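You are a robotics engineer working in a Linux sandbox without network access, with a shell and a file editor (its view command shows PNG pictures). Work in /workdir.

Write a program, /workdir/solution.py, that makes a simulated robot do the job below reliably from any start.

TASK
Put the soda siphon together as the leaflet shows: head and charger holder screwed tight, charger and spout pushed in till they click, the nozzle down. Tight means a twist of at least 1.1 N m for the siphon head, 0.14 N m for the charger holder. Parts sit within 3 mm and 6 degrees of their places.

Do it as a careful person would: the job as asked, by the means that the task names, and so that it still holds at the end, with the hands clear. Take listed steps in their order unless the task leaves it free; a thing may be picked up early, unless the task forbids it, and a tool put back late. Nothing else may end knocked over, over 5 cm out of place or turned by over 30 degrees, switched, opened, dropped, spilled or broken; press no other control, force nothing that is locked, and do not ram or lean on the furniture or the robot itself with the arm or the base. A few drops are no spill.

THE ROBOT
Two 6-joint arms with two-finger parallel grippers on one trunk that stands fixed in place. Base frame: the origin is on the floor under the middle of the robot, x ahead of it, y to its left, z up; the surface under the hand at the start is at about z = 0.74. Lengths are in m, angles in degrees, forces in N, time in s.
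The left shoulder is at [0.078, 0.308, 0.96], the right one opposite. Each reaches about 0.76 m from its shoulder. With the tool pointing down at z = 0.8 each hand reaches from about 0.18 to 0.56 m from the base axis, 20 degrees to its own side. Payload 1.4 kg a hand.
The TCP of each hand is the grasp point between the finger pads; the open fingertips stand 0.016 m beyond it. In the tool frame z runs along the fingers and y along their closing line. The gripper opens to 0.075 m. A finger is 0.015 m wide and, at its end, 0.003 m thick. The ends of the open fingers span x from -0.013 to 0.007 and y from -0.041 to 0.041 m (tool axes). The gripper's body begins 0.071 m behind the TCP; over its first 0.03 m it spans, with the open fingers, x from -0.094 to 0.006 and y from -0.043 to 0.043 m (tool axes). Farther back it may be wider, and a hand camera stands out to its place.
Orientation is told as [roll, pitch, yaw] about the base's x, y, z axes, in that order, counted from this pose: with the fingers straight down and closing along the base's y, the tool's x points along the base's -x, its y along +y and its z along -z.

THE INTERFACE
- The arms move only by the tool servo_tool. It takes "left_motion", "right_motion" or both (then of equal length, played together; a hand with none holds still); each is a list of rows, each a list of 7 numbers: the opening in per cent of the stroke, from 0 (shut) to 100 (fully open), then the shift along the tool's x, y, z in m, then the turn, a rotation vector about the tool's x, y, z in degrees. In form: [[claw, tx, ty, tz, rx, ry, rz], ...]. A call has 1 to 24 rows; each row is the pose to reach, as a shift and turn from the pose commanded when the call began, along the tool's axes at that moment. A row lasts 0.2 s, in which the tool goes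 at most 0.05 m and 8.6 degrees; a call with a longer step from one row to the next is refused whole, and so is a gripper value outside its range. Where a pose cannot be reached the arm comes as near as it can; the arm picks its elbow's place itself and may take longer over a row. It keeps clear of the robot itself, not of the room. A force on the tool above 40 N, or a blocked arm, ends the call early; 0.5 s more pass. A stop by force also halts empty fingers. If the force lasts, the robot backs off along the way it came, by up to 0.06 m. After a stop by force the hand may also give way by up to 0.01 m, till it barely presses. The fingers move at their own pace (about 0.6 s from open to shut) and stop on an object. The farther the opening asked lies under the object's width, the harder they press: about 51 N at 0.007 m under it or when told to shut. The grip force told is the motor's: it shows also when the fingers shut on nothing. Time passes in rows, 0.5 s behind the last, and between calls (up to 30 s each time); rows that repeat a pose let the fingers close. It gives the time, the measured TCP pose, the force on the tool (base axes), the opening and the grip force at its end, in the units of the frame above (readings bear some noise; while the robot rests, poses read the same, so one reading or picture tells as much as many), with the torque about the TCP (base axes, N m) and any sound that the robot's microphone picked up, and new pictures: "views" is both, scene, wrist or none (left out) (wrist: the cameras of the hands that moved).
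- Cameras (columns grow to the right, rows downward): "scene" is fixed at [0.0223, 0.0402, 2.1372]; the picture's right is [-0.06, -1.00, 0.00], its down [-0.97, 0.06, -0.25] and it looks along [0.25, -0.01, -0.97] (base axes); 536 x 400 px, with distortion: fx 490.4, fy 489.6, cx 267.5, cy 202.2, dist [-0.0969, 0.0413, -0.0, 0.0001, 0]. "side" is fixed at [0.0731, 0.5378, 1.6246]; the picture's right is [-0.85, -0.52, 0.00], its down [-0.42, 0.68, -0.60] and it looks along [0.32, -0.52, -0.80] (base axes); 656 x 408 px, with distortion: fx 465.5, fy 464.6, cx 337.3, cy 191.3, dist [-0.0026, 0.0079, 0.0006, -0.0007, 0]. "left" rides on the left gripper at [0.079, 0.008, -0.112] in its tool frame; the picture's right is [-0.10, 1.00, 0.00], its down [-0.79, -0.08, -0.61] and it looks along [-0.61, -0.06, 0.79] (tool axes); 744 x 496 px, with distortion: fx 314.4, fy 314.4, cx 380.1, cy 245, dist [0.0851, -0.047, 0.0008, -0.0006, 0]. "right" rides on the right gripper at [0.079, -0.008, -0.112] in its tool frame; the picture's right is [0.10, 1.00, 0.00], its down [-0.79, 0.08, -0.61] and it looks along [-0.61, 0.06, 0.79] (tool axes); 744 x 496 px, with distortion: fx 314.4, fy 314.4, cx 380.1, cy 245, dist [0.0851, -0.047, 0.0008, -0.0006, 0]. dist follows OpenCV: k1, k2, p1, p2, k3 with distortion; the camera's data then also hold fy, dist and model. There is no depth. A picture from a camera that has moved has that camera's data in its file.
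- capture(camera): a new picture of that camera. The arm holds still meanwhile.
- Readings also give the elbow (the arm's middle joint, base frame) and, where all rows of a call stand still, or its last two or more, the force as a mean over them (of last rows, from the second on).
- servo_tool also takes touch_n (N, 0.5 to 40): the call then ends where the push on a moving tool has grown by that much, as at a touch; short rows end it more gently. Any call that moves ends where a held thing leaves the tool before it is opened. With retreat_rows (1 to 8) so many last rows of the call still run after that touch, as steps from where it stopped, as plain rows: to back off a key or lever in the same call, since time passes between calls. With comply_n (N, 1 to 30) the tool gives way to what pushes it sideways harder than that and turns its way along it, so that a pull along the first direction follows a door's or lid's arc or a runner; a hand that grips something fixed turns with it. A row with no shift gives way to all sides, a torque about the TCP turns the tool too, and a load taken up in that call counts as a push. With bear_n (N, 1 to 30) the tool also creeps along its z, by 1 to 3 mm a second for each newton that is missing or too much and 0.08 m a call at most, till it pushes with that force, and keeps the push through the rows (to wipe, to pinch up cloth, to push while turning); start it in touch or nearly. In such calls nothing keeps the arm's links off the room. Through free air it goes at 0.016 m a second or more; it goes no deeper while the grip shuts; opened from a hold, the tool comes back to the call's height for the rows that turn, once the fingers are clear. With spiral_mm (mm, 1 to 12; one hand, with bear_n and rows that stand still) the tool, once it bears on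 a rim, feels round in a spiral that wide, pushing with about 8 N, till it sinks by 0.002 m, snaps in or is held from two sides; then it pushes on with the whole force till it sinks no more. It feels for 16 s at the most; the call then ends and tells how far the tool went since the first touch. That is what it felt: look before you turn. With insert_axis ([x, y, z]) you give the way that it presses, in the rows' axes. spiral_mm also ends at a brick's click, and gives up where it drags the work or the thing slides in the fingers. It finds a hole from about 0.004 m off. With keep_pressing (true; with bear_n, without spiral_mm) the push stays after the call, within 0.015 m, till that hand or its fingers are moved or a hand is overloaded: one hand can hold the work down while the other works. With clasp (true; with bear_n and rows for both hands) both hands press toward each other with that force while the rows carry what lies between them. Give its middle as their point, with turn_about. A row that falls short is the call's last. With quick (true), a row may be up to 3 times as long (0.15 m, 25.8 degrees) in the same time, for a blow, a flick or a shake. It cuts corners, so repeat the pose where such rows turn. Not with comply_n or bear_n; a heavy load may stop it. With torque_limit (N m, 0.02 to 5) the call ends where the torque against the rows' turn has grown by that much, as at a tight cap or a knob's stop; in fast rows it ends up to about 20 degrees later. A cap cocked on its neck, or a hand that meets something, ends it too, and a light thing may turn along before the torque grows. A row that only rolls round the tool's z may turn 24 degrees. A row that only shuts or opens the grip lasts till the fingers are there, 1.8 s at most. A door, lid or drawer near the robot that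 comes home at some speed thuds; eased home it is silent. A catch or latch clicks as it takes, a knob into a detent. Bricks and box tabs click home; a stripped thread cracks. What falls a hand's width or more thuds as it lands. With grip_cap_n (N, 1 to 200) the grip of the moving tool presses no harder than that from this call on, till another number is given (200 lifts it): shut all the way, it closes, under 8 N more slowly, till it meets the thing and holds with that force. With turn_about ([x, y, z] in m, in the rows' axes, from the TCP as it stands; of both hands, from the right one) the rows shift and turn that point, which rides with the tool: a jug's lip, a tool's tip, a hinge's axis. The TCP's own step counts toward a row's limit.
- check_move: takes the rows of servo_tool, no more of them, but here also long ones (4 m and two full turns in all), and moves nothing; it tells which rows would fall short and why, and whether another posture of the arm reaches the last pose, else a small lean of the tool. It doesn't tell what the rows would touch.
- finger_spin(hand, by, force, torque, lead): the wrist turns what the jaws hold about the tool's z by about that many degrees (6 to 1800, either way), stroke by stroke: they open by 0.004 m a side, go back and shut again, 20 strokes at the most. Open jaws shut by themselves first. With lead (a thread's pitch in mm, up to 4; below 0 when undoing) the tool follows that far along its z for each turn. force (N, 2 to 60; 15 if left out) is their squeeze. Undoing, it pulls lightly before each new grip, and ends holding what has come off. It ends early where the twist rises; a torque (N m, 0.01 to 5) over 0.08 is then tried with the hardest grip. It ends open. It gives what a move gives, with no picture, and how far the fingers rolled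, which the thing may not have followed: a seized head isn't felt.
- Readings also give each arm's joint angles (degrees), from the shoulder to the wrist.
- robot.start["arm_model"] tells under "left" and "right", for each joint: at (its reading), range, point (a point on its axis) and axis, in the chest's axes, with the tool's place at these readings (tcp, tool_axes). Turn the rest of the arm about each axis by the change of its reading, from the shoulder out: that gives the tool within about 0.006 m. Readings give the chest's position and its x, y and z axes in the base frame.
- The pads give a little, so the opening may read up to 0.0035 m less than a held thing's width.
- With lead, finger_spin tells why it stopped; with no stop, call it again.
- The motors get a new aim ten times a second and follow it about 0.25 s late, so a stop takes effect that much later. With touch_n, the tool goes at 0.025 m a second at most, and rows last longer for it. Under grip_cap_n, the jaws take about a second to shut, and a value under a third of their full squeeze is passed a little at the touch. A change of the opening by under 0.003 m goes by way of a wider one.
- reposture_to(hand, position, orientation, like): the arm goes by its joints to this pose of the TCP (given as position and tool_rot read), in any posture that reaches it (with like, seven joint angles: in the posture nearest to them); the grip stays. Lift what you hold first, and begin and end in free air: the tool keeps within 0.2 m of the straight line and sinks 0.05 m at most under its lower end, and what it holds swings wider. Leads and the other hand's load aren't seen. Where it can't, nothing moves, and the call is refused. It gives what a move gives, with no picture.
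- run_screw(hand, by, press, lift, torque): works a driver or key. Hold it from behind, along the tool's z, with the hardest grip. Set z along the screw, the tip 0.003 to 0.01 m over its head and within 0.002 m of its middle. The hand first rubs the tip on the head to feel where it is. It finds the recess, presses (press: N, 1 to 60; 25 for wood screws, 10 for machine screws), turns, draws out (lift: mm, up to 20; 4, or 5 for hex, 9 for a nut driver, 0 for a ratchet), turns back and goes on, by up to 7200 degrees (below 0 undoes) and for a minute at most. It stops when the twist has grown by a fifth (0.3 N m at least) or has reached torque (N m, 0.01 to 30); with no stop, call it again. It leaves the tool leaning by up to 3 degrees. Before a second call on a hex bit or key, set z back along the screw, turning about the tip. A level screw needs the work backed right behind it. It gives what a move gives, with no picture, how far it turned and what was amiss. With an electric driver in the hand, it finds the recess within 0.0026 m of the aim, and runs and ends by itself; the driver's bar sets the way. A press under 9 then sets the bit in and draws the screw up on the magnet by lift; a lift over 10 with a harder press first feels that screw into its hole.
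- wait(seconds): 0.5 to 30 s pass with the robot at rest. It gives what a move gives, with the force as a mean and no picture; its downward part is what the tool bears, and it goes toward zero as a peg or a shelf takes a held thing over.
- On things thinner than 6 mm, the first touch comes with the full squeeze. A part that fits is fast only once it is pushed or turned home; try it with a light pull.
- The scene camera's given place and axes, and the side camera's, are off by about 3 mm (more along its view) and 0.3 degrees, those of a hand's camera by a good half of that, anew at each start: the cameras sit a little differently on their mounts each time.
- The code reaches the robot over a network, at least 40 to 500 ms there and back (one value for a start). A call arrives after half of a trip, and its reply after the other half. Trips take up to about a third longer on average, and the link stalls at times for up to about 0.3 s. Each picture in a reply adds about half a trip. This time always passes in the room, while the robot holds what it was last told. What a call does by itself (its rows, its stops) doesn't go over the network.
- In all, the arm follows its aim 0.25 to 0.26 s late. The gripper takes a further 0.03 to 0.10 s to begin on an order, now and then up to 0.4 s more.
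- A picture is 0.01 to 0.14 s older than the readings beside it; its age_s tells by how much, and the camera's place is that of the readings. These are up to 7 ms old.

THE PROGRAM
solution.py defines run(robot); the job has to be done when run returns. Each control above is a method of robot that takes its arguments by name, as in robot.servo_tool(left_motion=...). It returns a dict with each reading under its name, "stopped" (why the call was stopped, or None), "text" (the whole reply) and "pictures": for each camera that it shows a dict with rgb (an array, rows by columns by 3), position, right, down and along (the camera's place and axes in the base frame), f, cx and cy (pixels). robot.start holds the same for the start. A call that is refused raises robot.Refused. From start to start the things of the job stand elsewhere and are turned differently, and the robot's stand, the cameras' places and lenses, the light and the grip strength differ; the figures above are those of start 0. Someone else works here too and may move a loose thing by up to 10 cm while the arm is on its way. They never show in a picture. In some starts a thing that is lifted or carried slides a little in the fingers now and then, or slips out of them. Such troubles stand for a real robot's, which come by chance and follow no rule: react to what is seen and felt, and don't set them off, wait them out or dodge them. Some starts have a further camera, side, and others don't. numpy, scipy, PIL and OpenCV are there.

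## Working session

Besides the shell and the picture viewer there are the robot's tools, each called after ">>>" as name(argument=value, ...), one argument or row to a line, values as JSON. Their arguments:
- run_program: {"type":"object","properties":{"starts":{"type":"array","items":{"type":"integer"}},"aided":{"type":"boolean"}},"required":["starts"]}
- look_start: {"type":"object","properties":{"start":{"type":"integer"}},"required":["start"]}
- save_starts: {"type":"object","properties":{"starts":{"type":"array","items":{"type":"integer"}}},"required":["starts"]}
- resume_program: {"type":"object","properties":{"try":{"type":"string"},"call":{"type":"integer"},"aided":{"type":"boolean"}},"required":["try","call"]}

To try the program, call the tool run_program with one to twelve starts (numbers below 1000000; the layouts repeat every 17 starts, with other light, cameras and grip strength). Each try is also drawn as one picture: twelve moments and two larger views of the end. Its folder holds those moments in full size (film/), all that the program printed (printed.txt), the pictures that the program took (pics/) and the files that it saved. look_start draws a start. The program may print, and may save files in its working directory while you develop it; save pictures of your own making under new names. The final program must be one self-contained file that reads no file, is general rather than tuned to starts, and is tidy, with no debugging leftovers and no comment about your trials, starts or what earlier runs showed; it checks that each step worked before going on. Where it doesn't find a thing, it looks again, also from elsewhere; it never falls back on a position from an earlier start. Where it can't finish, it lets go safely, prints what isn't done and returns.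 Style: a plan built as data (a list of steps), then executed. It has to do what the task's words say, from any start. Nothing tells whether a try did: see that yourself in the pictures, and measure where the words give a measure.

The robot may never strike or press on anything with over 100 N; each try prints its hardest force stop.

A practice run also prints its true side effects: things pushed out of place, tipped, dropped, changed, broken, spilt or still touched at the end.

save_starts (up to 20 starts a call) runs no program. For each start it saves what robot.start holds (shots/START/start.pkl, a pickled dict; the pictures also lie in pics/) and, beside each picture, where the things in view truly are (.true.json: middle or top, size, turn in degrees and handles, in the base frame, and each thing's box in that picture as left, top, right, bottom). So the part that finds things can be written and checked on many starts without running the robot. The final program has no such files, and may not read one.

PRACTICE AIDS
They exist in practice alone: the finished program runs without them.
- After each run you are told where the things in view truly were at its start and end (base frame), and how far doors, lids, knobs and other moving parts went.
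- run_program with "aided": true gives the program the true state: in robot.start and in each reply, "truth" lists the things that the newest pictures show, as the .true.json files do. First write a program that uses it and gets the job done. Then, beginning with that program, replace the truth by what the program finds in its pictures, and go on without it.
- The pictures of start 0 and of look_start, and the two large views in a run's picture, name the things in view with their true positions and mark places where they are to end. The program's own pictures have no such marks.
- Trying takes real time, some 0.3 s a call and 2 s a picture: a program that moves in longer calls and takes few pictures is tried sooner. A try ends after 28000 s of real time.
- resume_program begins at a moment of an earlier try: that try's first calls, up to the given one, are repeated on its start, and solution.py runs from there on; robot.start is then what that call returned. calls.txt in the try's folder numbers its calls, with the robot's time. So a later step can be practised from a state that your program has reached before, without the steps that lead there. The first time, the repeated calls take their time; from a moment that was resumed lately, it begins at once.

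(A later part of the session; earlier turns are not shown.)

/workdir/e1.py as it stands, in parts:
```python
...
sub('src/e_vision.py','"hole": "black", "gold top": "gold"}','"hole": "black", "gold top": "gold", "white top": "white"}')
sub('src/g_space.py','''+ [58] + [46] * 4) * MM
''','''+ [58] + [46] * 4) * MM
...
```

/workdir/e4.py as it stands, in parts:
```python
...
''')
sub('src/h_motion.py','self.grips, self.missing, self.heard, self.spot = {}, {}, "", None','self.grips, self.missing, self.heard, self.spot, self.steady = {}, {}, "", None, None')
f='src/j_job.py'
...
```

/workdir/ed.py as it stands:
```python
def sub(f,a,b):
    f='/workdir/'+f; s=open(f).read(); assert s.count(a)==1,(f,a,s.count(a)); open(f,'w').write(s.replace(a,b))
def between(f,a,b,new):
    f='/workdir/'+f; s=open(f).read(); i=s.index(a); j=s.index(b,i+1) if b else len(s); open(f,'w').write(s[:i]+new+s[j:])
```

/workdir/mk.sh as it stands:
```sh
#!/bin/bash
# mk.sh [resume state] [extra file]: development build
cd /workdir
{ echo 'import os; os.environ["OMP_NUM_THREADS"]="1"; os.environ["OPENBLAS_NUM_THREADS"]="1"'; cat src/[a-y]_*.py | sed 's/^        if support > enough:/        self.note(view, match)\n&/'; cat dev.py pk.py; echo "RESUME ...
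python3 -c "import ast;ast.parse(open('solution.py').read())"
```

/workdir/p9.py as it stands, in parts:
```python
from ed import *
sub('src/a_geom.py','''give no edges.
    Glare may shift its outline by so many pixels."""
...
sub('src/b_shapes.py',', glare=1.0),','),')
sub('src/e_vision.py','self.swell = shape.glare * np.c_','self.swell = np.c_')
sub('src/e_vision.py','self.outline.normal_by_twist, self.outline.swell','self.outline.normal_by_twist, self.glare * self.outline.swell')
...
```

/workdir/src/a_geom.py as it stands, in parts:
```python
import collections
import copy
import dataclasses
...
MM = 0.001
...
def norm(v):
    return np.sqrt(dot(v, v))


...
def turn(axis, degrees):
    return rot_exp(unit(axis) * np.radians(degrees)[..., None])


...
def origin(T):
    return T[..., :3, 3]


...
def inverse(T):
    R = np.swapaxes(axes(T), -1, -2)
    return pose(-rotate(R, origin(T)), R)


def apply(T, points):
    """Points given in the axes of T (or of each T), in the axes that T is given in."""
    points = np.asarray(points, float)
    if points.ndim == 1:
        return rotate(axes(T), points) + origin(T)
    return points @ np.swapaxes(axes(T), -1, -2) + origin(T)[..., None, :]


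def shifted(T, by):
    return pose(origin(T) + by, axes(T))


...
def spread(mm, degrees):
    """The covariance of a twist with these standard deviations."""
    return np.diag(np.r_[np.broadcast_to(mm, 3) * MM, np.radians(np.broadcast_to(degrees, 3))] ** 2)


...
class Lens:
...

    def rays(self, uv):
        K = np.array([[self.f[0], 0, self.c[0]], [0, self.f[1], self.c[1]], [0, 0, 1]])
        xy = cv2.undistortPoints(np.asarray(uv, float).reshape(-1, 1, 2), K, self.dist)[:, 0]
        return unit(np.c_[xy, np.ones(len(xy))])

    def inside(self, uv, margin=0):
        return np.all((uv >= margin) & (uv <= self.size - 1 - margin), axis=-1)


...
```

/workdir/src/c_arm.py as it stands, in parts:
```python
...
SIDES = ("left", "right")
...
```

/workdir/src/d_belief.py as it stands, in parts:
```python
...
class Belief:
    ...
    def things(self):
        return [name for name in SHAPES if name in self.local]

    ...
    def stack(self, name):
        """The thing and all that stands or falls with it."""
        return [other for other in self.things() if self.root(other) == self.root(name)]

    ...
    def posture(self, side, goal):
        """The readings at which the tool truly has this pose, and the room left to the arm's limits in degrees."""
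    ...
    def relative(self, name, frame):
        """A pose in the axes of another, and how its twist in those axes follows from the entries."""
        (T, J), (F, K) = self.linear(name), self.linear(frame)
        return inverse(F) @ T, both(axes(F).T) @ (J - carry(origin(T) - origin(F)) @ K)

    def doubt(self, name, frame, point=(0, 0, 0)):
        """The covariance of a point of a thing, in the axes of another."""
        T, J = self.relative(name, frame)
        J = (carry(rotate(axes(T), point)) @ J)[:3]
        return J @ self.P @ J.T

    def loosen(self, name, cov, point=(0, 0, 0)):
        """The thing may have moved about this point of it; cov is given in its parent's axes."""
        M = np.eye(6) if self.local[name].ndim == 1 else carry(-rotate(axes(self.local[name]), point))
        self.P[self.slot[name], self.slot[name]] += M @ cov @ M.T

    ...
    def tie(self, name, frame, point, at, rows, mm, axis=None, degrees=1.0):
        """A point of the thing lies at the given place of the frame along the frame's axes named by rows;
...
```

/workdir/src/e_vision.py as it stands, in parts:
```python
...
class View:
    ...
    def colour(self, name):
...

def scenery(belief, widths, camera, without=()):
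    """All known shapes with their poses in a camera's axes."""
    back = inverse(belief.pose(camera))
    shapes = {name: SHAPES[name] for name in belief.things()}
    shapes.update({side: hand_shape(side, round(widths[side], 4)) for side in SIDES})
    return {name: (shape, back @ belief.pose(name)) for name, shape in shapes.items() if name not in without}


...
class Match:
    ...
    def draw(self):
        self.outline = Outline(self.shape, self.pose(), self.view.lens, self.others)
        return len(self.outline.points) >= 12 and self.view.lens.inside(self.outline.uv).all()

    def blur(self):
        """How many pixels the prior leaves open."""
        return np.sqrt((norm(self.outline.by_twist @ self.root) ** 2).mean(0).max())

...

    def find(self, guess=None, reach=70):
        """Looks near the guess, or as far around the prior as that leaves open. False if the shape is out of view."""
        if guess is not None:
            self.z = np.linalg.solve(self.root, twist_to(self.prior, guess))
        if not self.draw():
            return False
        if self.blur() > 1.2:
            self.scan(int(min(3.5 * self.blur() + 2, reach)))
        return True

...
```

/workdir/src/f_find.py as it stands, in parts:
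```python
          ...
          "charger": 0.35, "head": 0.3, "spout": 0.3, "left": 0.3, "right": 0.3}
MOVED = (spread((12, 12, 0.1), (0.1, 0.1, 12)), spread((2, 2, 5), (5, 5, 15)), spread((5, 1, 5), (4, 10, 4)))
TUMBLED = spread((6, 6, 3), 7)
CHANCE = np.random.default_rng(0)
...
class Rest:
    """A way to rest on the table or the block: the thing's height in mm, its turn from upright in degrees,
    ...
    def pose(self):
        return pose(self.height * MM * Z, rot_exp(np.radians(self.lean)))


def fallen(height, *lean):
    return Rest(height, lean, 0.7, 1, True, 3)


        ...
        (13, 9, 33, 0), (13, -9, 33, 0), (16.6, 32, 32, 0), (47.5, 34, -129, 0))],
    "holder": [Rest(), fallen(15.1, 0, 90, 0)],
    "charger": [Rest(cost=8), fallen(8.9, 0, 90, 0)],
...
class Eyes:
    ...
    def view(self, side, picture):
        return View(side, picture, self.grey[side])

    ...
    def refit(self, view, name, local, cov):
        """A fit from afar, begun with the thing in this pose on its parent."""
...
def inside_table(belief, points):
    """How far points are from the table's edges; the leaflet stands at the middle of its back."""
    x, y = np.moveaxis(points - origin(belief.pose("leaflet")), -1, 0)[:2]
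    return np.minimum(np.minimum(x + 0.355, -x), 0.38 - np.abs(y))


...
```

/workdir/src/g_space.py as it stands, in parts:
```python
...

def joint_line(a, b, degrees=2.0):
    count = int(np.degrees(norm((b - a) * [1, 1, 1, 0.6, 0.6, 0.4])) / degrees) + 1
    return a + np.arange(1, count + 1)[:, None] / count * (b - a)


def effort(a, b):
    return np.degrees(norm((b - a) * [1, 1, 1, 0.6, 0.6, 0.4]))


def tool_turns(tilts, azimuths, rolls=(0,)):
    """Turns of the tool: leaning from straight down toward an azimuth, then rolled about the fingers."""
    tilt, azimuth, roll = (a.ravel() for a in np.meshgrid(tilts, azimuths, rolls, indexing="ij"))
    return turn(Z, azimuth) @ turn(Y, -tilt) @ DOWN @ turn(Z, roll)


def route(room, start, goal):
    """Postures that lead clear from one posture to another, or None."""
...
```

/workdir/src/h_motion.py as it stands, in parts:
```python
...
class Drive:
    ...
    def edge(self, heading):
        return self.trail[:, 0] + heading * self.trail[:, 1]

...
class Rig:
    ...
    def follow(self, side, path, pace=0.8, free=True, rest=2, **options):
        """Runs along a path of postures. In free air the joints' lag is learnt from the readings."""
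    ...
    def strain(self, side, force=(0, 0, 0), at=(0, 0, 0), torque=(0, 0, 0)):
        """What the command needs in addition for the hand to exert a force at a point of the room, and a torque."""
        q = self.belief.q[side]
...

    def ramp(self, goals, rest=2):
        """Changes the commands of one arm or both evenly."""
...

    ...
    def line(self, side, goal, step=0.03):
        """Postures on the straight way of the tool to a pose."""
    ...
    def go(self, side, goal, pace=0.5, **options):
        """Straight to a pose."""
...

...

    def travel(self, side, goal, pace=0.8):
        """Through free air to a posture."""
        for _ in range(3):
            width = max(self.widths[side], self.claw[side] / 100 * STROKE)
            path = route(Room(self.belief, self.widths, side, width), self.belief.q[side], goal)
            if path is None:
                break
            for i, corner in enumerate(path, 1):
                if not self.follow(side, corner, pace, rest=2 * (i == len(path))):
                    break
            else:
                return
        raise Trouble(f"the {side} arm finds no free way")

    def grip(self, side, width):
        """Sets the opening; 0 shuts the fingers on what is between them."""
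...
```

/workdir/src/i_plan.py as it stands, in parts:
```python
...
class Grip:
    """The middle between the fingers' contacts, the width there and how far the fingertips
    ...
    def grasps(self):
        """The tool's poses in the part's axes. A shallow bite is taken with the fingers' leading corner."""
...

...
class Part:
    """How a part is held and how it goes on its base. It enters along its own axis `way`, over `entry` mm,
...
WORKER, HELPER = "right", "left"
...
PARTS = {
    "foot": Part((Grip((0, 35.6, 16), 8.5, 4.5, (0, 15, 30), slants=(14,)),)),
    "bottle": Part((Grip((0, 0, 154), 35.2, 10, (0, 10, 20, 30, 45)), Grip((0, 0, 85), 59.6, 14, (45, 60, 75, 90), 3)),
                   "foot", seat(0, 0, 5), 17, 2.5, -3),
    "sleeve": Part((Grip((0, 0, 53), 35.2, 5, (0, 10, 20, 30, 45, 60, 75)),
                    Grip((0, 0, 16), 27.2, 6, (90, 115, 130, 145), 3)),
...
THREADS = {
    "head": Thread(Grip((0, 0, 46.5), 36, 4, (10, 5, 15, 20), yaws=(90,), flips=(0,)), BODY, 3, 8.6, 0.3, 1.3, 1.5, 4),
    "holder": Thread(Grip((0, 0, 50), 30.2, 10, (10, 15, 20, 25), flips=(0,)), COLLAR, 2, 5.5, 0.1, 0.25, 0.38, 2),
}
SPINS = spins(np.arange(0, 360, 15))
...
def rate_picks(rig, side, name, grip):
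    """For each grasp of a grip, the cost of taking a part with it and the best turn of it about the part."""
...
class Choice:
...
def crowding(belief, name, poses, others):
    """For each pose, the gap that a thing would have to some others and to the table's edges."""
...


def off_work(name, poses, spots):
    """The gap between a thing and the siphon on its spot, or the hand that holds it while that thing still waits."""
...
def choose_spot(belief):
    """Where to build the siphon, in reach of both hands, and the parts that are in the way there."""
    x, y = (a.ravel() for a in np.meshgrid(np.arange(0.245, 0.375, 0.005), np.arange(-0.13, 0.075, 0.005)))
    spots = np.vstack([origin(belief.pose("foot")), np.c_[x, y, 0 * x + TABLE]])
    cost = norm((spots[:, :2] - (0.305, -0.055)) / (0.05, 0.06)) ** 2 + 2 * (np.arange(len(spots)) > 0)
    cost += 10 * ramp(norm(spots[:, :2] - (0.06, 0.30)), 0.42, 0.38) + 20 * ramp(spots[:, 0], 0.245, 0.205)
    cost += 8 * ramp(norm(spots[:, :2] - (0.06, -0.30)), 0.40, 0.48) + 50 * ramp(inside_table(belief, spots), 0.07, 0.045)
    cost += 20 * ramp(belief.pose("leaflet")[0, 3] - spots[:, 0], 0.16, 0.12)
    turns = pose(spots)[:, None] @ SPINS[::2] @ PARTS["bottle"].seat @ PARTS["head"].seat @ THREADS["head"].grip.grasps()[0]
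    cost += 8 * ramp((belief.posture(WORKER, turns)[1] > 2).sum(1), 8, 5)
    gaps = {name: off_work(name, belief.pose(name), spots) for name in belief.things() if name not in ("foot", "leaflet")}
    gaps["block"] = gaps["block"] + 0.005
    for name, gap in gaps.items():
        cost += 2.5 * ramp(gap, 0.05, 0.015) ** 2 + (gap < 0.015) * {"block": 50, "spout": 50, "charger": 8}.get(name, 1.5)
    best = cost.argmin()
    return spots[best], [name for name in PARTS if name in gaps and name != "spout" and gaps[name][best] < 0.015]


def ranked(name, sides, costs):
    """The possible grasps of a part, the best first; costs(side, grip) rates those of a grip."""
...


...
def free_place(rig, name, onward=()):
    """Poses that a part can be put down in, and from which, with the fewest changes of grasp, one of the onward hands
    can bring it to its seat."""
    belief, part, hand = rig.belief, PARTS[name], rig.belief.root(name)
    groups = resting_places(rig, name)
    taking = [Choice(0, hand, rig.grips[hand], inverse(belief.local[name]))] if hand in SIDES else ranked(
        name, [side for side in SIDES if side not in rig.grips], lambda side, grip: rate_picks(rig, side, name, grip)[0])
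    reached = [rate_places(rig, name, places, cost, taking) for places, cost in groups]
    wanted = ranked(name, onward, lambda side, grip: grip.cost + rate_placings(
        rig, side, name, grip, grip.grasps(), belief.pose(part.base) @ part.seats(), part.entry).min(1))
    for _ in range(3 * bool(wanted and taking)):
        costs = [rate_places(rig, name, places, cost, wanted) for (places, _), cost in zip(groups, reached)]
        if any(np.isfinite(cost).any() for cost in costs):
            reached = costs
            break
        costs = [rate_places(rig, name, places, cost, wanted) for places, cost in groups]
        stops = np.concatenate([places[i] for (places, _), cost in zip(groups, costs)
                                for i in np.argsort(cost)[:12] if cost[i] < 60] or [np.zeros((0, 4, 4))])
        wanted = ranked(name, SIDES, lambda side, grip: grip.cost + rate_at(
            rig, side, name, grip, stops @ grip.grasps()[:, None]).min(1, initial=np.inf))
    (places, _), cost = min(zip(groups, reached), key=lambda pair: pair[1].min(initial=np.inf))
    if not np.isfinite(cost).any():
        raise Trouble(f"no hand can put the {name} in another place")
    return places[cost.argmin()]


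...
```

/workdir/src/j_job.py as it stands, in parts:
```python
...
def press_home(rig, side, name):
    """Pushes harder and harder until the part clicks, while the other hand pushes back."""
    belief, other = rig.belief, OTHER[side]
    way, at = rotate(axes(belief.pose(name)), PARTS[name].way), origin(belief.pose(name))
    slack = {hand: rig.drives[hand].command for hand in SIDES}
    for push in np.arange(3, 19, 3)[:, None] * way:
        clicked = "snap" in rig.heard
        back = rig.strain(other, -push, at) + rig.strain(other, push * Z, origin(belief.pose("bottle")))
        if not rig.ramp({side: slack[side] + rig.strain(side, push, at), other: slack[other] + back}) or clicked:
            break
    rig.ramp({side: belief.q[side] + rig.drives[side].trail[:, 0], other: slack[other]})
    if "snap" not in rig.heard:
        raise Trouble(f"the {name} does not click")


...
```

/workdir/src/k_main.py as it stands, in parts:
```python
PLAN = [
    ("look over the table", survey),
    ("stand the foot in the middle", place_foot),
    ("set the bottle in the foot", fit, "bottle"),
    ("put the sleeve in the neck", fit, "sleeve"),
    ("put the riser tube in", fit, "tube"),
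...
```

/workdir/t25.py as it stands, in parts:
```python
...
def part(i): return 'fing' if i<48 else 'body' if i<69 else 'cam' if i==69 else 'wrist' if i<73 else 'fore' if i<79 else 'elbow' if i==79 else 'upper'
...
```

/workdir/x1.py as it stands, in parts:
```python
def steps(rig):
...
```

```bash
cd /workdir; cp -r src bak/src_c13; cat > e.py <<'EOF'
from ed import *
between('src/a_geom.py','    def rays(self, uv):','    def inside','')
sub('src/a_geom.py','import collections\n','''"""Puts the soda siphon together; PLAN at the end lists the steps.

The hand cameras' pictures are matched with the known shapes of the parts. One filter keeps the poses of all things
and the errors of both arms, and every grasp and path is planned against it. A step that fails raises Trouble;
what was lost is then looked for, and the step is tried again.
"""
import collections
''')
sub('src/e_vision.py','def scenery(belief, widths, camera, without=()):','def scenery(belief, widths, camera):')
sub('src/e_vision.py',' for name, shape in shapes.items() if name not in without}',' for name, shape in shapes.items()}')
between('src/e_vision.py','    def find(self, guess','        if not self.draw()','''    def find(self):
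        """Looks as far around the prior as that leaves open. False if the shape is out of view."""
''')
sub('src/e_vision.py','3.5 * self.blur() + 2, reach)','3.5 * self.blur() + 2, 70)')
between('src/g_space.py','def joint_line','def tool_turns','''def effort(a, b):
    """The way between two postures in degrees; the wrist counts less."""
    return np.degrees(norm((b - a) * [1, 1, 1, 0.6, 0.6, 0.4]))


def joint_line(a, b):
    count = int(effort(a, b) / 2) + 1
    return a + np.arange(1, count + 1)[:, None] / count * (b - a)


''')
between('src/d_belief.py','    def doubt(','    def loosen','''    def doubt(self, name, frame):
        """The covariance of a thing's origin, in the axes of another."""
        J = self.relative(name, frame)[1][:3]
        return J @ self.P @ J.T

''')
sub('src/h_motion.py','def travel(self, side, goal, pace=0.8):','def travel(self, side, goal):')
sub('src/h_motion.py','self.follow(side, corner, pace, rest=','self.follow(side, corner, rest=')
EOF
PYTHONPATH=. python3 e.py; awk 'length>120{print FILENAME":"FNR": "$0}' src/*.py
```

```text
src/a_geom.py:241:         facing = (starts[:, 0] + spans[:, 0] / np.where(spans[:, 1] == 0, 1e-9, spans[:, 1]) * (height - starts[:, 1])) / rho
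src/b_shapes.py:30:                   Lathe([(0, 27, ""), (13.1, 27, "chrome"), (13.1, 42.2, "chrome"), (10.1, 42.2, "chrome"), (10.1, 53, "gold"),
src/b_shapes.py:37:                    Lathe([(0, -26.5, ""), (2.7, -25.5, "black"), (4, -5, "black"), (7.3, -5, "black"), (7.3, 5, "black"),
src/e_vision.py:137:         outward, along = np.diff(1.0 * np.isinf(depth[:, chosen]), axis=0)[0], (self.points - shape.centre)[:, 2] / shape.radius
src/f_find.py:51:     "head": [Rest(), fallen(23, 72, 25, 0), fallen(28, -27, -99, 0)] + [Rest(height, lean, 1, 2, True) for height, *lean in (
src/f_find.py:57:     "spout": [fallen(8.1, 78, 0, 0), fallen(8.1, -78, 0, 0)] + [Rest(7, (roll, 0, 0), 0.8, 2, True, 6) for roll in (120, -120)]
src/f_find.py:135:         fits = [self.refit(view, name, local @ pose(R=turn(Z, by)), MOVED[bool(parent) + (parent in SIDES)]) for by in turns]
src/f_find.py:182:         """Fits at the likely places of a thing, best first. Which way round a fallen thing lies shows best in its colour."""
src/f_find.py:245:     x, y, yaw = (a.ravel() for a in np.meshgrid(np.arange(0.46, 0.66, 0.007), np.arange(-0.22, 0.22, 0.008), [-3, 0, 3]))
src/g_space.py:9:     (-1, 6.5, -20, 6.5), (-36, 5, -33, 5.3), (-20, 7, -33, 7.2), (-3, 9, -33, 9), (-55, 7, -51, 7.5), (-38, 8, -48, 8.5),
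src/g_space.py:10:     (-22, 10, -48, 10), (-5, 13, -48, 12), (-84, 13, -65, 14), (-62, 13, -63, 13), (-36, 13, -61, 12), (-6, 14, -61, 12)])
src/h_motion.py:37:         moved, lag = np.minimum((q - before) * np.sign(goal - before), np.abs(goal - before)) > np.radians(0.15), self.command - q
src/h_motion.py:40:             self.command, self.known = q + np.where(moved, self.edge(self.heading), np.clip(lag, self.edge(-1), self.edge(1))), True
src/i_plan.py:88:     "tube": Part((Grip((0, 0, 152.5), 29.6, 5, (30, 40, 50, 60, 70, 80, 95)), Grip((0, 0, 112), 8, 6, (60, 85, 110, 125))),
src/i_plan.py:95:     "spout": Part((Grip((-17, 0, 0), 16.2, 5, (0, 10, 20, 30, 45)), Grip((-22, 0, 0), 16.2, 5, (0, -7, -14, -21, -30), 1),
src/i_plan.py:100:     "charger": Part((Grip((0, 0, 42), 17.8, 14, (0, 10, 20, 30, 45)), Grip((0, 0, 45), 17.8, 5, (30, 45, 60, 75, 90), 2)),
src/i_plan.py:117:     """Tool poses drawn back along the fingers; a hand that comes from the side stays level, clear of what juts out above."""
src/i_plan.py:224:     cost = rate_grasps(rig, HELPER, grip, tools, without=without, bottle=2, head=3, table=6) + 20 * ramp(tools[:, 1, 2], -0.4, 0)
src/i_plan.py:268:     cost += 8 * ramp(norm(spots[:, :2] - (0.06, -0.30)), 0.40, 0.48) + 50 * ramp(inside_table(belief, spots), 0.07, 0.045)
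src/i_plan.py:270:     turns = pose(spots)[:, None] @ SPINS[::2] @ PARTS["bottle"].seat @ PARTS["head"].seat @ THREADS["head"].grip.grasps()[0]
src/i_plan.py:272:     gaps = {name: off_work(name, belief.pose(name), spots) for name in belief.things() if name not in ("foot", "leaflet")}
src/i_plan.py:275:         cost += 2.5 * ramp(gap, 0.05, 0.015) ** 2 + (gap < 0.015) * {"block": 50, "spout": 50, "charger": 8}.get(name, 1.5)
src/i_plan.py:314:     gaps = np.minimum(crowding(belief, name, places, set(belief.things()) - {name}), off_work(name, places, rig.spot) - 0.015)
src/i_plan.py:341:         name, [side for side in SIDES if side not in rig.grips], lambda side, grip: rate_picks(rig, side, name, grip)[0])
src/j_job.py:145:         if seen[name] is False or (back and belief.leeway < 3 * MM and not any(seen[other] for other in belief.stack(name))):
src/j_job.py:232:     """Carries a held part to just before the best of its seats; returns the tool's pose as a function of the way left."""
src/j_job.py:331:     """Leads a held part along its way to within some mm of a goal. Where it meets a rim, it feels round for the way in."""
src/j_job.py:335:     for path in [rig.line(side, goal, 0.004)] + [belief.posture(side, shifted(goal, spiral * mm * MM))[0] for mm in (4, 7)]:
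src/j_job.py:381:     belief.tie(name, part.base, -part.entry * way, apply(part.seat, (sunk - part.entry) * way), list(rows), 0.7, (Z, Z), 1.0)
```

```bash
cd /workdir; cat > e.py <<'EOF'
from ed import *
sub('src/a_geom.py','''        facing = (starts[:, 0] + spans[:, 0] / np.where(spans[:, 1] == 0, 1e-9, spans[:, 1]) * (height - starts[:, 1])) / rho
''','''        slopes = spans[:, 0] / np.where(spans[:, 1] == 0, 1e-9, spans[:, 1])
        facing = (starts[:, 0] + slopes * (height - starts[:, 1])) / rho
''')
sub('src/b_shapes.py','''(10.1, 42.2, "chrome"), (10.1, 53, "gold"),
                         (8.8, 54.4, "gold top"), (6, 54.4, "gold top"), (6, 44, "gold"), (0, 44, "gold")], (52, 0, 0)),''',
'''(10.1, 42.2, "chrome"),
                         (10.1, 53, "gold"), (8.8, 54.4, "gold top"), (6, 54.4, "gold top"), (6, 44, "gold"),
                         (0, 44, "gold")], (52, 0, 0)),''')
sub('src/b_shapes.py','''(7.3, -5, "black"), (7.3, 5, "black"),
                          (5.1, 7''','''(7.3, -5, "black"),
                          (7.3, 5, "black"), (5.1, 7''')
sub('src/e_vision.py','''        outward, along = np.diff(1.0 * np.isinf(depth[:, chosen]), axis=0)[0], (self.points - shape.centre)[:, 2] / shape.radius
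        self.swell = np.c_[outward, outward * along]
''','''        outward = np.diff(1.0 * np.isinf(depth[:, chosen]), axis=0)[0]
        self.swell = np.c_[outward, outward * (self.points - shape.centre)[:, 2] / shape.radius]
''')
between('src/f_find.py','    "head": [Rest(), fallen(23','    "holder": [Rest(), fallen','''    "head": [Rest(), fallen(23, 72, 25, 0), fallen(28, -27, -99, 0)]
    + [Rest(height, lean, 1, 2, True) for height, *lean in (
        (60.2, 151, 65, 0), (28, 27, -99, 0), (47.4, -86, 53, 0), (18.6, -41, 32, 0), (64.2, -117, 71, 0),
        (13, 9, 33, 0), (13, -9, 33, 0), (16.6, 32, 32, 0), (47.5, 34, -129, 0))],
''')
between('src/f_find.py','    "spout": [fallen(8.1','}\n','''    "spout": [fallen(8.1, 78, 0, 0), fallen(8.1, -78, 0, 0)]
    + [Rest(7, (roll, 0, 0), 0.8, 2, True, 6) for roll in (120, -120)]
    + [Rest(height, (roll, 0, 0), 1, 3, True) for height, roll in ((7, 180), (47, 0), (48, 78), (48, -78), (47, 180))],
''')
sub('src/f_find.py','''        fits = [self.refit(view, name, local @ pose(R=turn(Z, by)), MOVED[bool(parent) + (parent in SIDES)]) for by in turns]
''','''        cov = MOVED["hand" if parent in SIDES else "base" if parent else "table"]
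        fits = [self.refit(view, name, local @ pose(R=turn(Z, by)), cov) for by in turns]
''')
sub('src/f_find.py','''MOVED = (spread((12, 12, 0.1), (0.1, 0.1, 12)), spread((2, 2, 5), (5, 5, 15)), spread((5, 1, 5), (4, 10, 4)))
''','''MOVED = {"table": spread((12, 12, 0.1), (0.1, 0.1, 12)), "base": spread((2, 2, 5), (5, 5, 15)),
         "hand": spread((5, 1, 5), (4, 10, 4))}
''')
sub('src/f_find.py','''"""Fits at the likely places of a thing, best first. Which way round a fallen thing lies shows best in its colour."""''',
'''"""Fits at the likely places of a thing, best first. Its colour tells which way round a fallen thing lies."""''')
sub('src/f_find.py','''    x, y, yaw = (a.ravel() for a in np.meshgrid(np.arange(0.46, 0.66, 0.007), np.arange(-0.22, 0.22, 0.008), [-3, 0, 3]))
''','''    grid = np.meshgrid(np.arange(0.46, 0.66, 0.007), np.arange(-0.22, 0.22, 0.008), [-3, 0, 3])
    x, y, yaw = (a.ravel() for a in grid)
''')
sub('src/g_space.py','''(-55, 7, -51, 7.5), (-38, 8, -48, 8.5),
    (-22, 10, -48, 10), (-5, 13, -48, 12), (-84, 13, -65, 14), (-62, 13, -63, 13), (-36, 13, -61, 12), (-6, 14, -61, 12)])''',
'''(-55, 7, -51, 7.5),
    (-38, 8, -48, 8.5), (-22, 10, -48, 10), (-5, 13, -48, 12), (-84, 13, -65, 14), (-62, 13, -63, 13),
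    (-36, 13, -61, 12), (-6, 14, -61, 12)])''')
sub('src/h_motion.py','''        moved, lag = np.minimum((q - before) * np.sign(goal - before), np.abs(goal - before)) > np.radians(0.15), self.command - q
''','''        moved = np.minimum((q - before) * np.sign(goal - before), np.abs(goal - before)) > np.radians(0.15)
        lag = self.command - q
''')
sub('src/h_motion.py','''            self.command, self.known = q + np.where(moved, self.edge(self.heading), np.clip(lag, self.edge(-1), self.edge(1))), True
''','''            self.command = q + np.where(moved, self.edge(self.heading), np.clip(lag, self.edge(-1), self.edge(1)))
            self.known = True
''')
sub('src/i_plan.py','''80, 95)), Grip((0, 0, 112)''','''80, 95)),
                  Grip((0, 0, 112)''')
sub('src/i_plan.py','''45)), Grip((-22, 0, 0)''','''45)),
                   Grip((-22, 0, 0)''')
sub('src/i_plan.py','''45)), Grip((0, 0, 45), 17.8''','''45)),
                     Grip((0, 0, 45), 17.8''')
sub('src/i_plan.py','''"""Tool poses drawn back along the fingers; a hand that comes from the side stays level, clear of what juts out above."""''',
'''"""Tool poses drawn back along the fingers. A hand that comes from the side stays level, under what juts out."""''')
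sub('src/i_plan.py','''table=6) + 20 * ramp(tools[:, 1, 2], -0.4, 0)
''','''table=6)
    cost += 20 * ramp(tools[:, 1, 2], -0.4, 0)
''')
between('src/i_plan.py','    cost += 8 * ramp(norm(spots[:, :2] - (0.06, -0.30))','    best = cost.argmin()','''    cost += 8 * ramp(norm(spots[:, :2] - (0.06, -0.30)), 0.40, 0.48)
    cost += 50 * ramp(inside_table(belief, spots), 0.07, 0.045)
    cost += 20 * ramp(belief.pose("leaflet")[0, 3] - spots[:, 0], 0.16, 0.12)
    on_head = PARTS["bottle"].seat @ PARTS["head"].seat @ THREADS["head"].grip.grasps()[0]
    cost += 8 * ramp((belief.posture(WORKER, pose(spots)[:, None] @ SPINS[::2] @ on_head)[1] > 2).sum(1), 8, 5)
    others = [name for name in belief.things() if name not in ("foot", "leaflet")]
    gaps = {name: off_work(name, belief.pose(name), spots) + 0.005 * (name == "block") for name in others}
    for name, gap in gaps.items():
        moving = {"block": 50, "spout": 50, "charger": 8}.get(name, 1.5)
        cost += 2.5 * ramp(gap, 0.05, 0.015) ** 2 + moving * (gap < 0.015)
''')
sub('src/i_plan.py','''    gaps = np.minimum(crowding(belief, name, places, set(belief.things()) - {name}), off_work(name, places, rig.spot) - 0.015)
''','''    others = set(belief.things()) - {name}
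    gaps = np.minimum(crowding(belief, name, places, others), off_work(name, places, rig.spot) - 0.015)
''')
between('src/i_plan.py','    taking = [Choice(0, hand','    reached = [','''    if hand in SIDES:
        taking = [Choice(0, hand, rig.grips[hand], inverse(belief.local[name]))]
    else:
        empty = [side for side in SIDES if side not in rig.grips]
        taking = ranked(name, empty, lambda side, grip: rate_picks(rig, side, name, grip)[0])
''')
sub('src/j_job.py','''        if seen[name] is False or (back and belief.leeway < 3 * MM and not any(seen[other] for other in belief.stack(name))):
''','''        unsure = not any(seen[other] for other in belief.stack(name))
        if seen[name] is False or (unsure and back and belief.leeway < 3 * MM):
''')
sub('src/j_job.py','''"""Carries a held part to just before the best of its seats; returns the tool's pose as a function of the way left."""''',
'''"""Carries a held part to just before the best of its seats; returns the tool's pose by the way left to go."""''')
sub('src/j_job.py','''"""Leads a held part along its way to within some mm of a goal. Where it meets a rim, it feels round for the way in."""''',
'''"""Leads a held part along its way to within some mm of a goal. On a rim it feels round for the way in."""''')
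sub('src/j_job.py','''    for path in [rig.line(side, goal, 0.004)] + [belief.posture(side, shifted(goal, spiral * mm * MM))[0] for mm in (4, 7)]:
''','''    spirals = [belief.posture(side, shifted(goal, spiral * mm * MM))[0] for mm in (4, 7)]
    for path in (rig.line(side, goal, 0.004), *spirals):
''')
sub('src/j_job.py','''    belief.tie(name, part.base, -part.entry * way, apply(part.seat, (sunk - part.entry) * way), list(rows), 0.7, (Z, Z), 1.0)
''','''    mouth = -part.entry * way
    belief.tie(name, part.base, mouth, apply(part.seat, mouth + sunk * way), list(rows), 0.7, (Z, Z), 1.0)
''')
sub('src/j_job.py','''    for push in np.arange(3, 19, 3)[:, None] * way:
        clicked = "snap" in rig.heard
        back = rig.strain(other, -push, at) + rig.strain(other, push * Z, origin(belief.pose("bottle")))
        if not rig.ramp({side: slack[side] + rig.strain(side, push, at), other: slack[other] + back}) or clicked:
''','''    for force in np.arange(3, 19, 3)[:, None] * way:
        clicked = "snap" in rig.heard
        back = rig.strain(other, -force, at) + rig.strain(other, force * Z, origin(belief.pose("bottle")))
        if not rig.ramp({side: slack[side] + rig.strain(side, force, at), other: slack[other] + back}) or clicked:
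''')
EOF
PYTHONPATH=. python3 e.py; awk 'length>120{print FILENAME":"FNR": "$0}' src/*.py; python3 lint.py; grep -n "MOVED" src/*.py | cut -c1-120; ./mk.sh; timeout 550 python3 t17.py 0 2 5 6 9 11 13 16 2>&1 | cut -c1-230; python3 t60.py charger 037_start81:413 038_start98:442
```

```text
unused arg edges eye
Counter({115: 37, 120: 10})
src/f_find.py:23:MOVED = {"table": spread((12, 12, 0.1), (0.1, 0.1, 12)), "base": spread((2, 2, 5), (5, 5, 15)),
src/f_find.py:138:        cov = MOVED["hand" if parent in SIDES else "base" if parent else "table"]
 0 spot 31,-12 mv foot r0.9>31,-12 | bott l20:1 slee r20:1 tube l-60:3 gask l20:1 head r-10:2 H0.1@-135/76 S[190, 220, 230, 100, 125, 160] yaw -39 H0.5@-129/72 spou r10:1 char r10:1 hold r20:2 S[225]  3s
 2 spot 32,-4 mv bott l0.7>44,18 mv foot l0.9>32,-4 | bott l-0:0 slee r10:1 tube r-80:7 gask l10:1 head r20:1 H0.2@-123/76 S[160, 190, 200, 80, 100, 130] yaw -33 H0.5@-123/72 spou r10:1 char r20:1 hold r45:3 S[185]  5s
 5 spot 32,-3 mv head r0.0>45,-9 mv foot l0.9>32,-3 | bott l20:1 slee r10:1 tube l-70:10 gask r-0:1 head r10:1 H0.2@-123/76 S[155, 190, 200, 70, 100, 130] yaw -30 H0.5@-120/72 spou r10:1 char r-20:3 hold r45:3 S[175]  12s
 6 spot 34,-1 mv foot l0.9>34,-1 | bott l-0:0 slee r10:1 tube r80:4 gask l10:1 head r20:1 H0.2@-111/76 S[165, 205, 220, 225, 110, 145] yaw -27 H0.5@-117/72 spou r10:1 char r20:1 hold r45:3 S[150]  3s
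 9 spot 35,-9 | bott l20:1 slee r10:1 tube l95:25 gask r-0:0 head r10:1 H0.2@-127/76 S[195, 225, 235, 105, 135, 165] yaw -31 H0.5@-121/72 spou r10:1 char r20:1 hold r45:3 S[180]  3s
11 spot 24,-9 mv foot l0.9>24,-9 | bott l-0:0 slee r-0:0 tube r-60:4 gask l-10:1 head r10:1 H0.3@-129/76 S[175, 210, 230, 235, 115, 150] yaw -42 H0.5@-132/72 (inf) mv spou r3.1>25,-30 spou r10:1 char r10:1 hold r20:2 S[230]  8s
13 spot 31,-5 mv foot l0.9>31,-5 | bott l-0:0 slee r10:1 tube r-60:3 gask r-0:0 head r10:1 H0.3@-120/76 S[160, 210, 225, 230, 105, 150] yaw -33 H0.5@-123/72 spou r10:1 char r-20:3 hold r-20:9 S[205]  4s
16 spot 29,-5 mv gask r0.1>39,3 mv foot l0.9>29,-5 | bott r-0:0 slee r10:1 tube r-60:3 gask r-0:0 head r10:1 H0.3@-126/76 S[165, 195, 205, 80, 105, 135] yaw -36 H0.5@-126/72 spou r10:1 char r-20:1 hold r20:2 S[220]  6s
037_start81:413 | True 0.00 up [-0.25 -0.04  0.97] c [343. -92. 987.] 0s | True 0.00 up [-0.25 -0.04  0.97] c [343. -92. 987.] 0s
038_start98:442 | True 0.00 up [-0.   -0.01  1.  ] c [339. -91. 978.] 3s | True 0.00 up [-0.   -0.01  1.  ] c [339. -91. 978.] 1s
```

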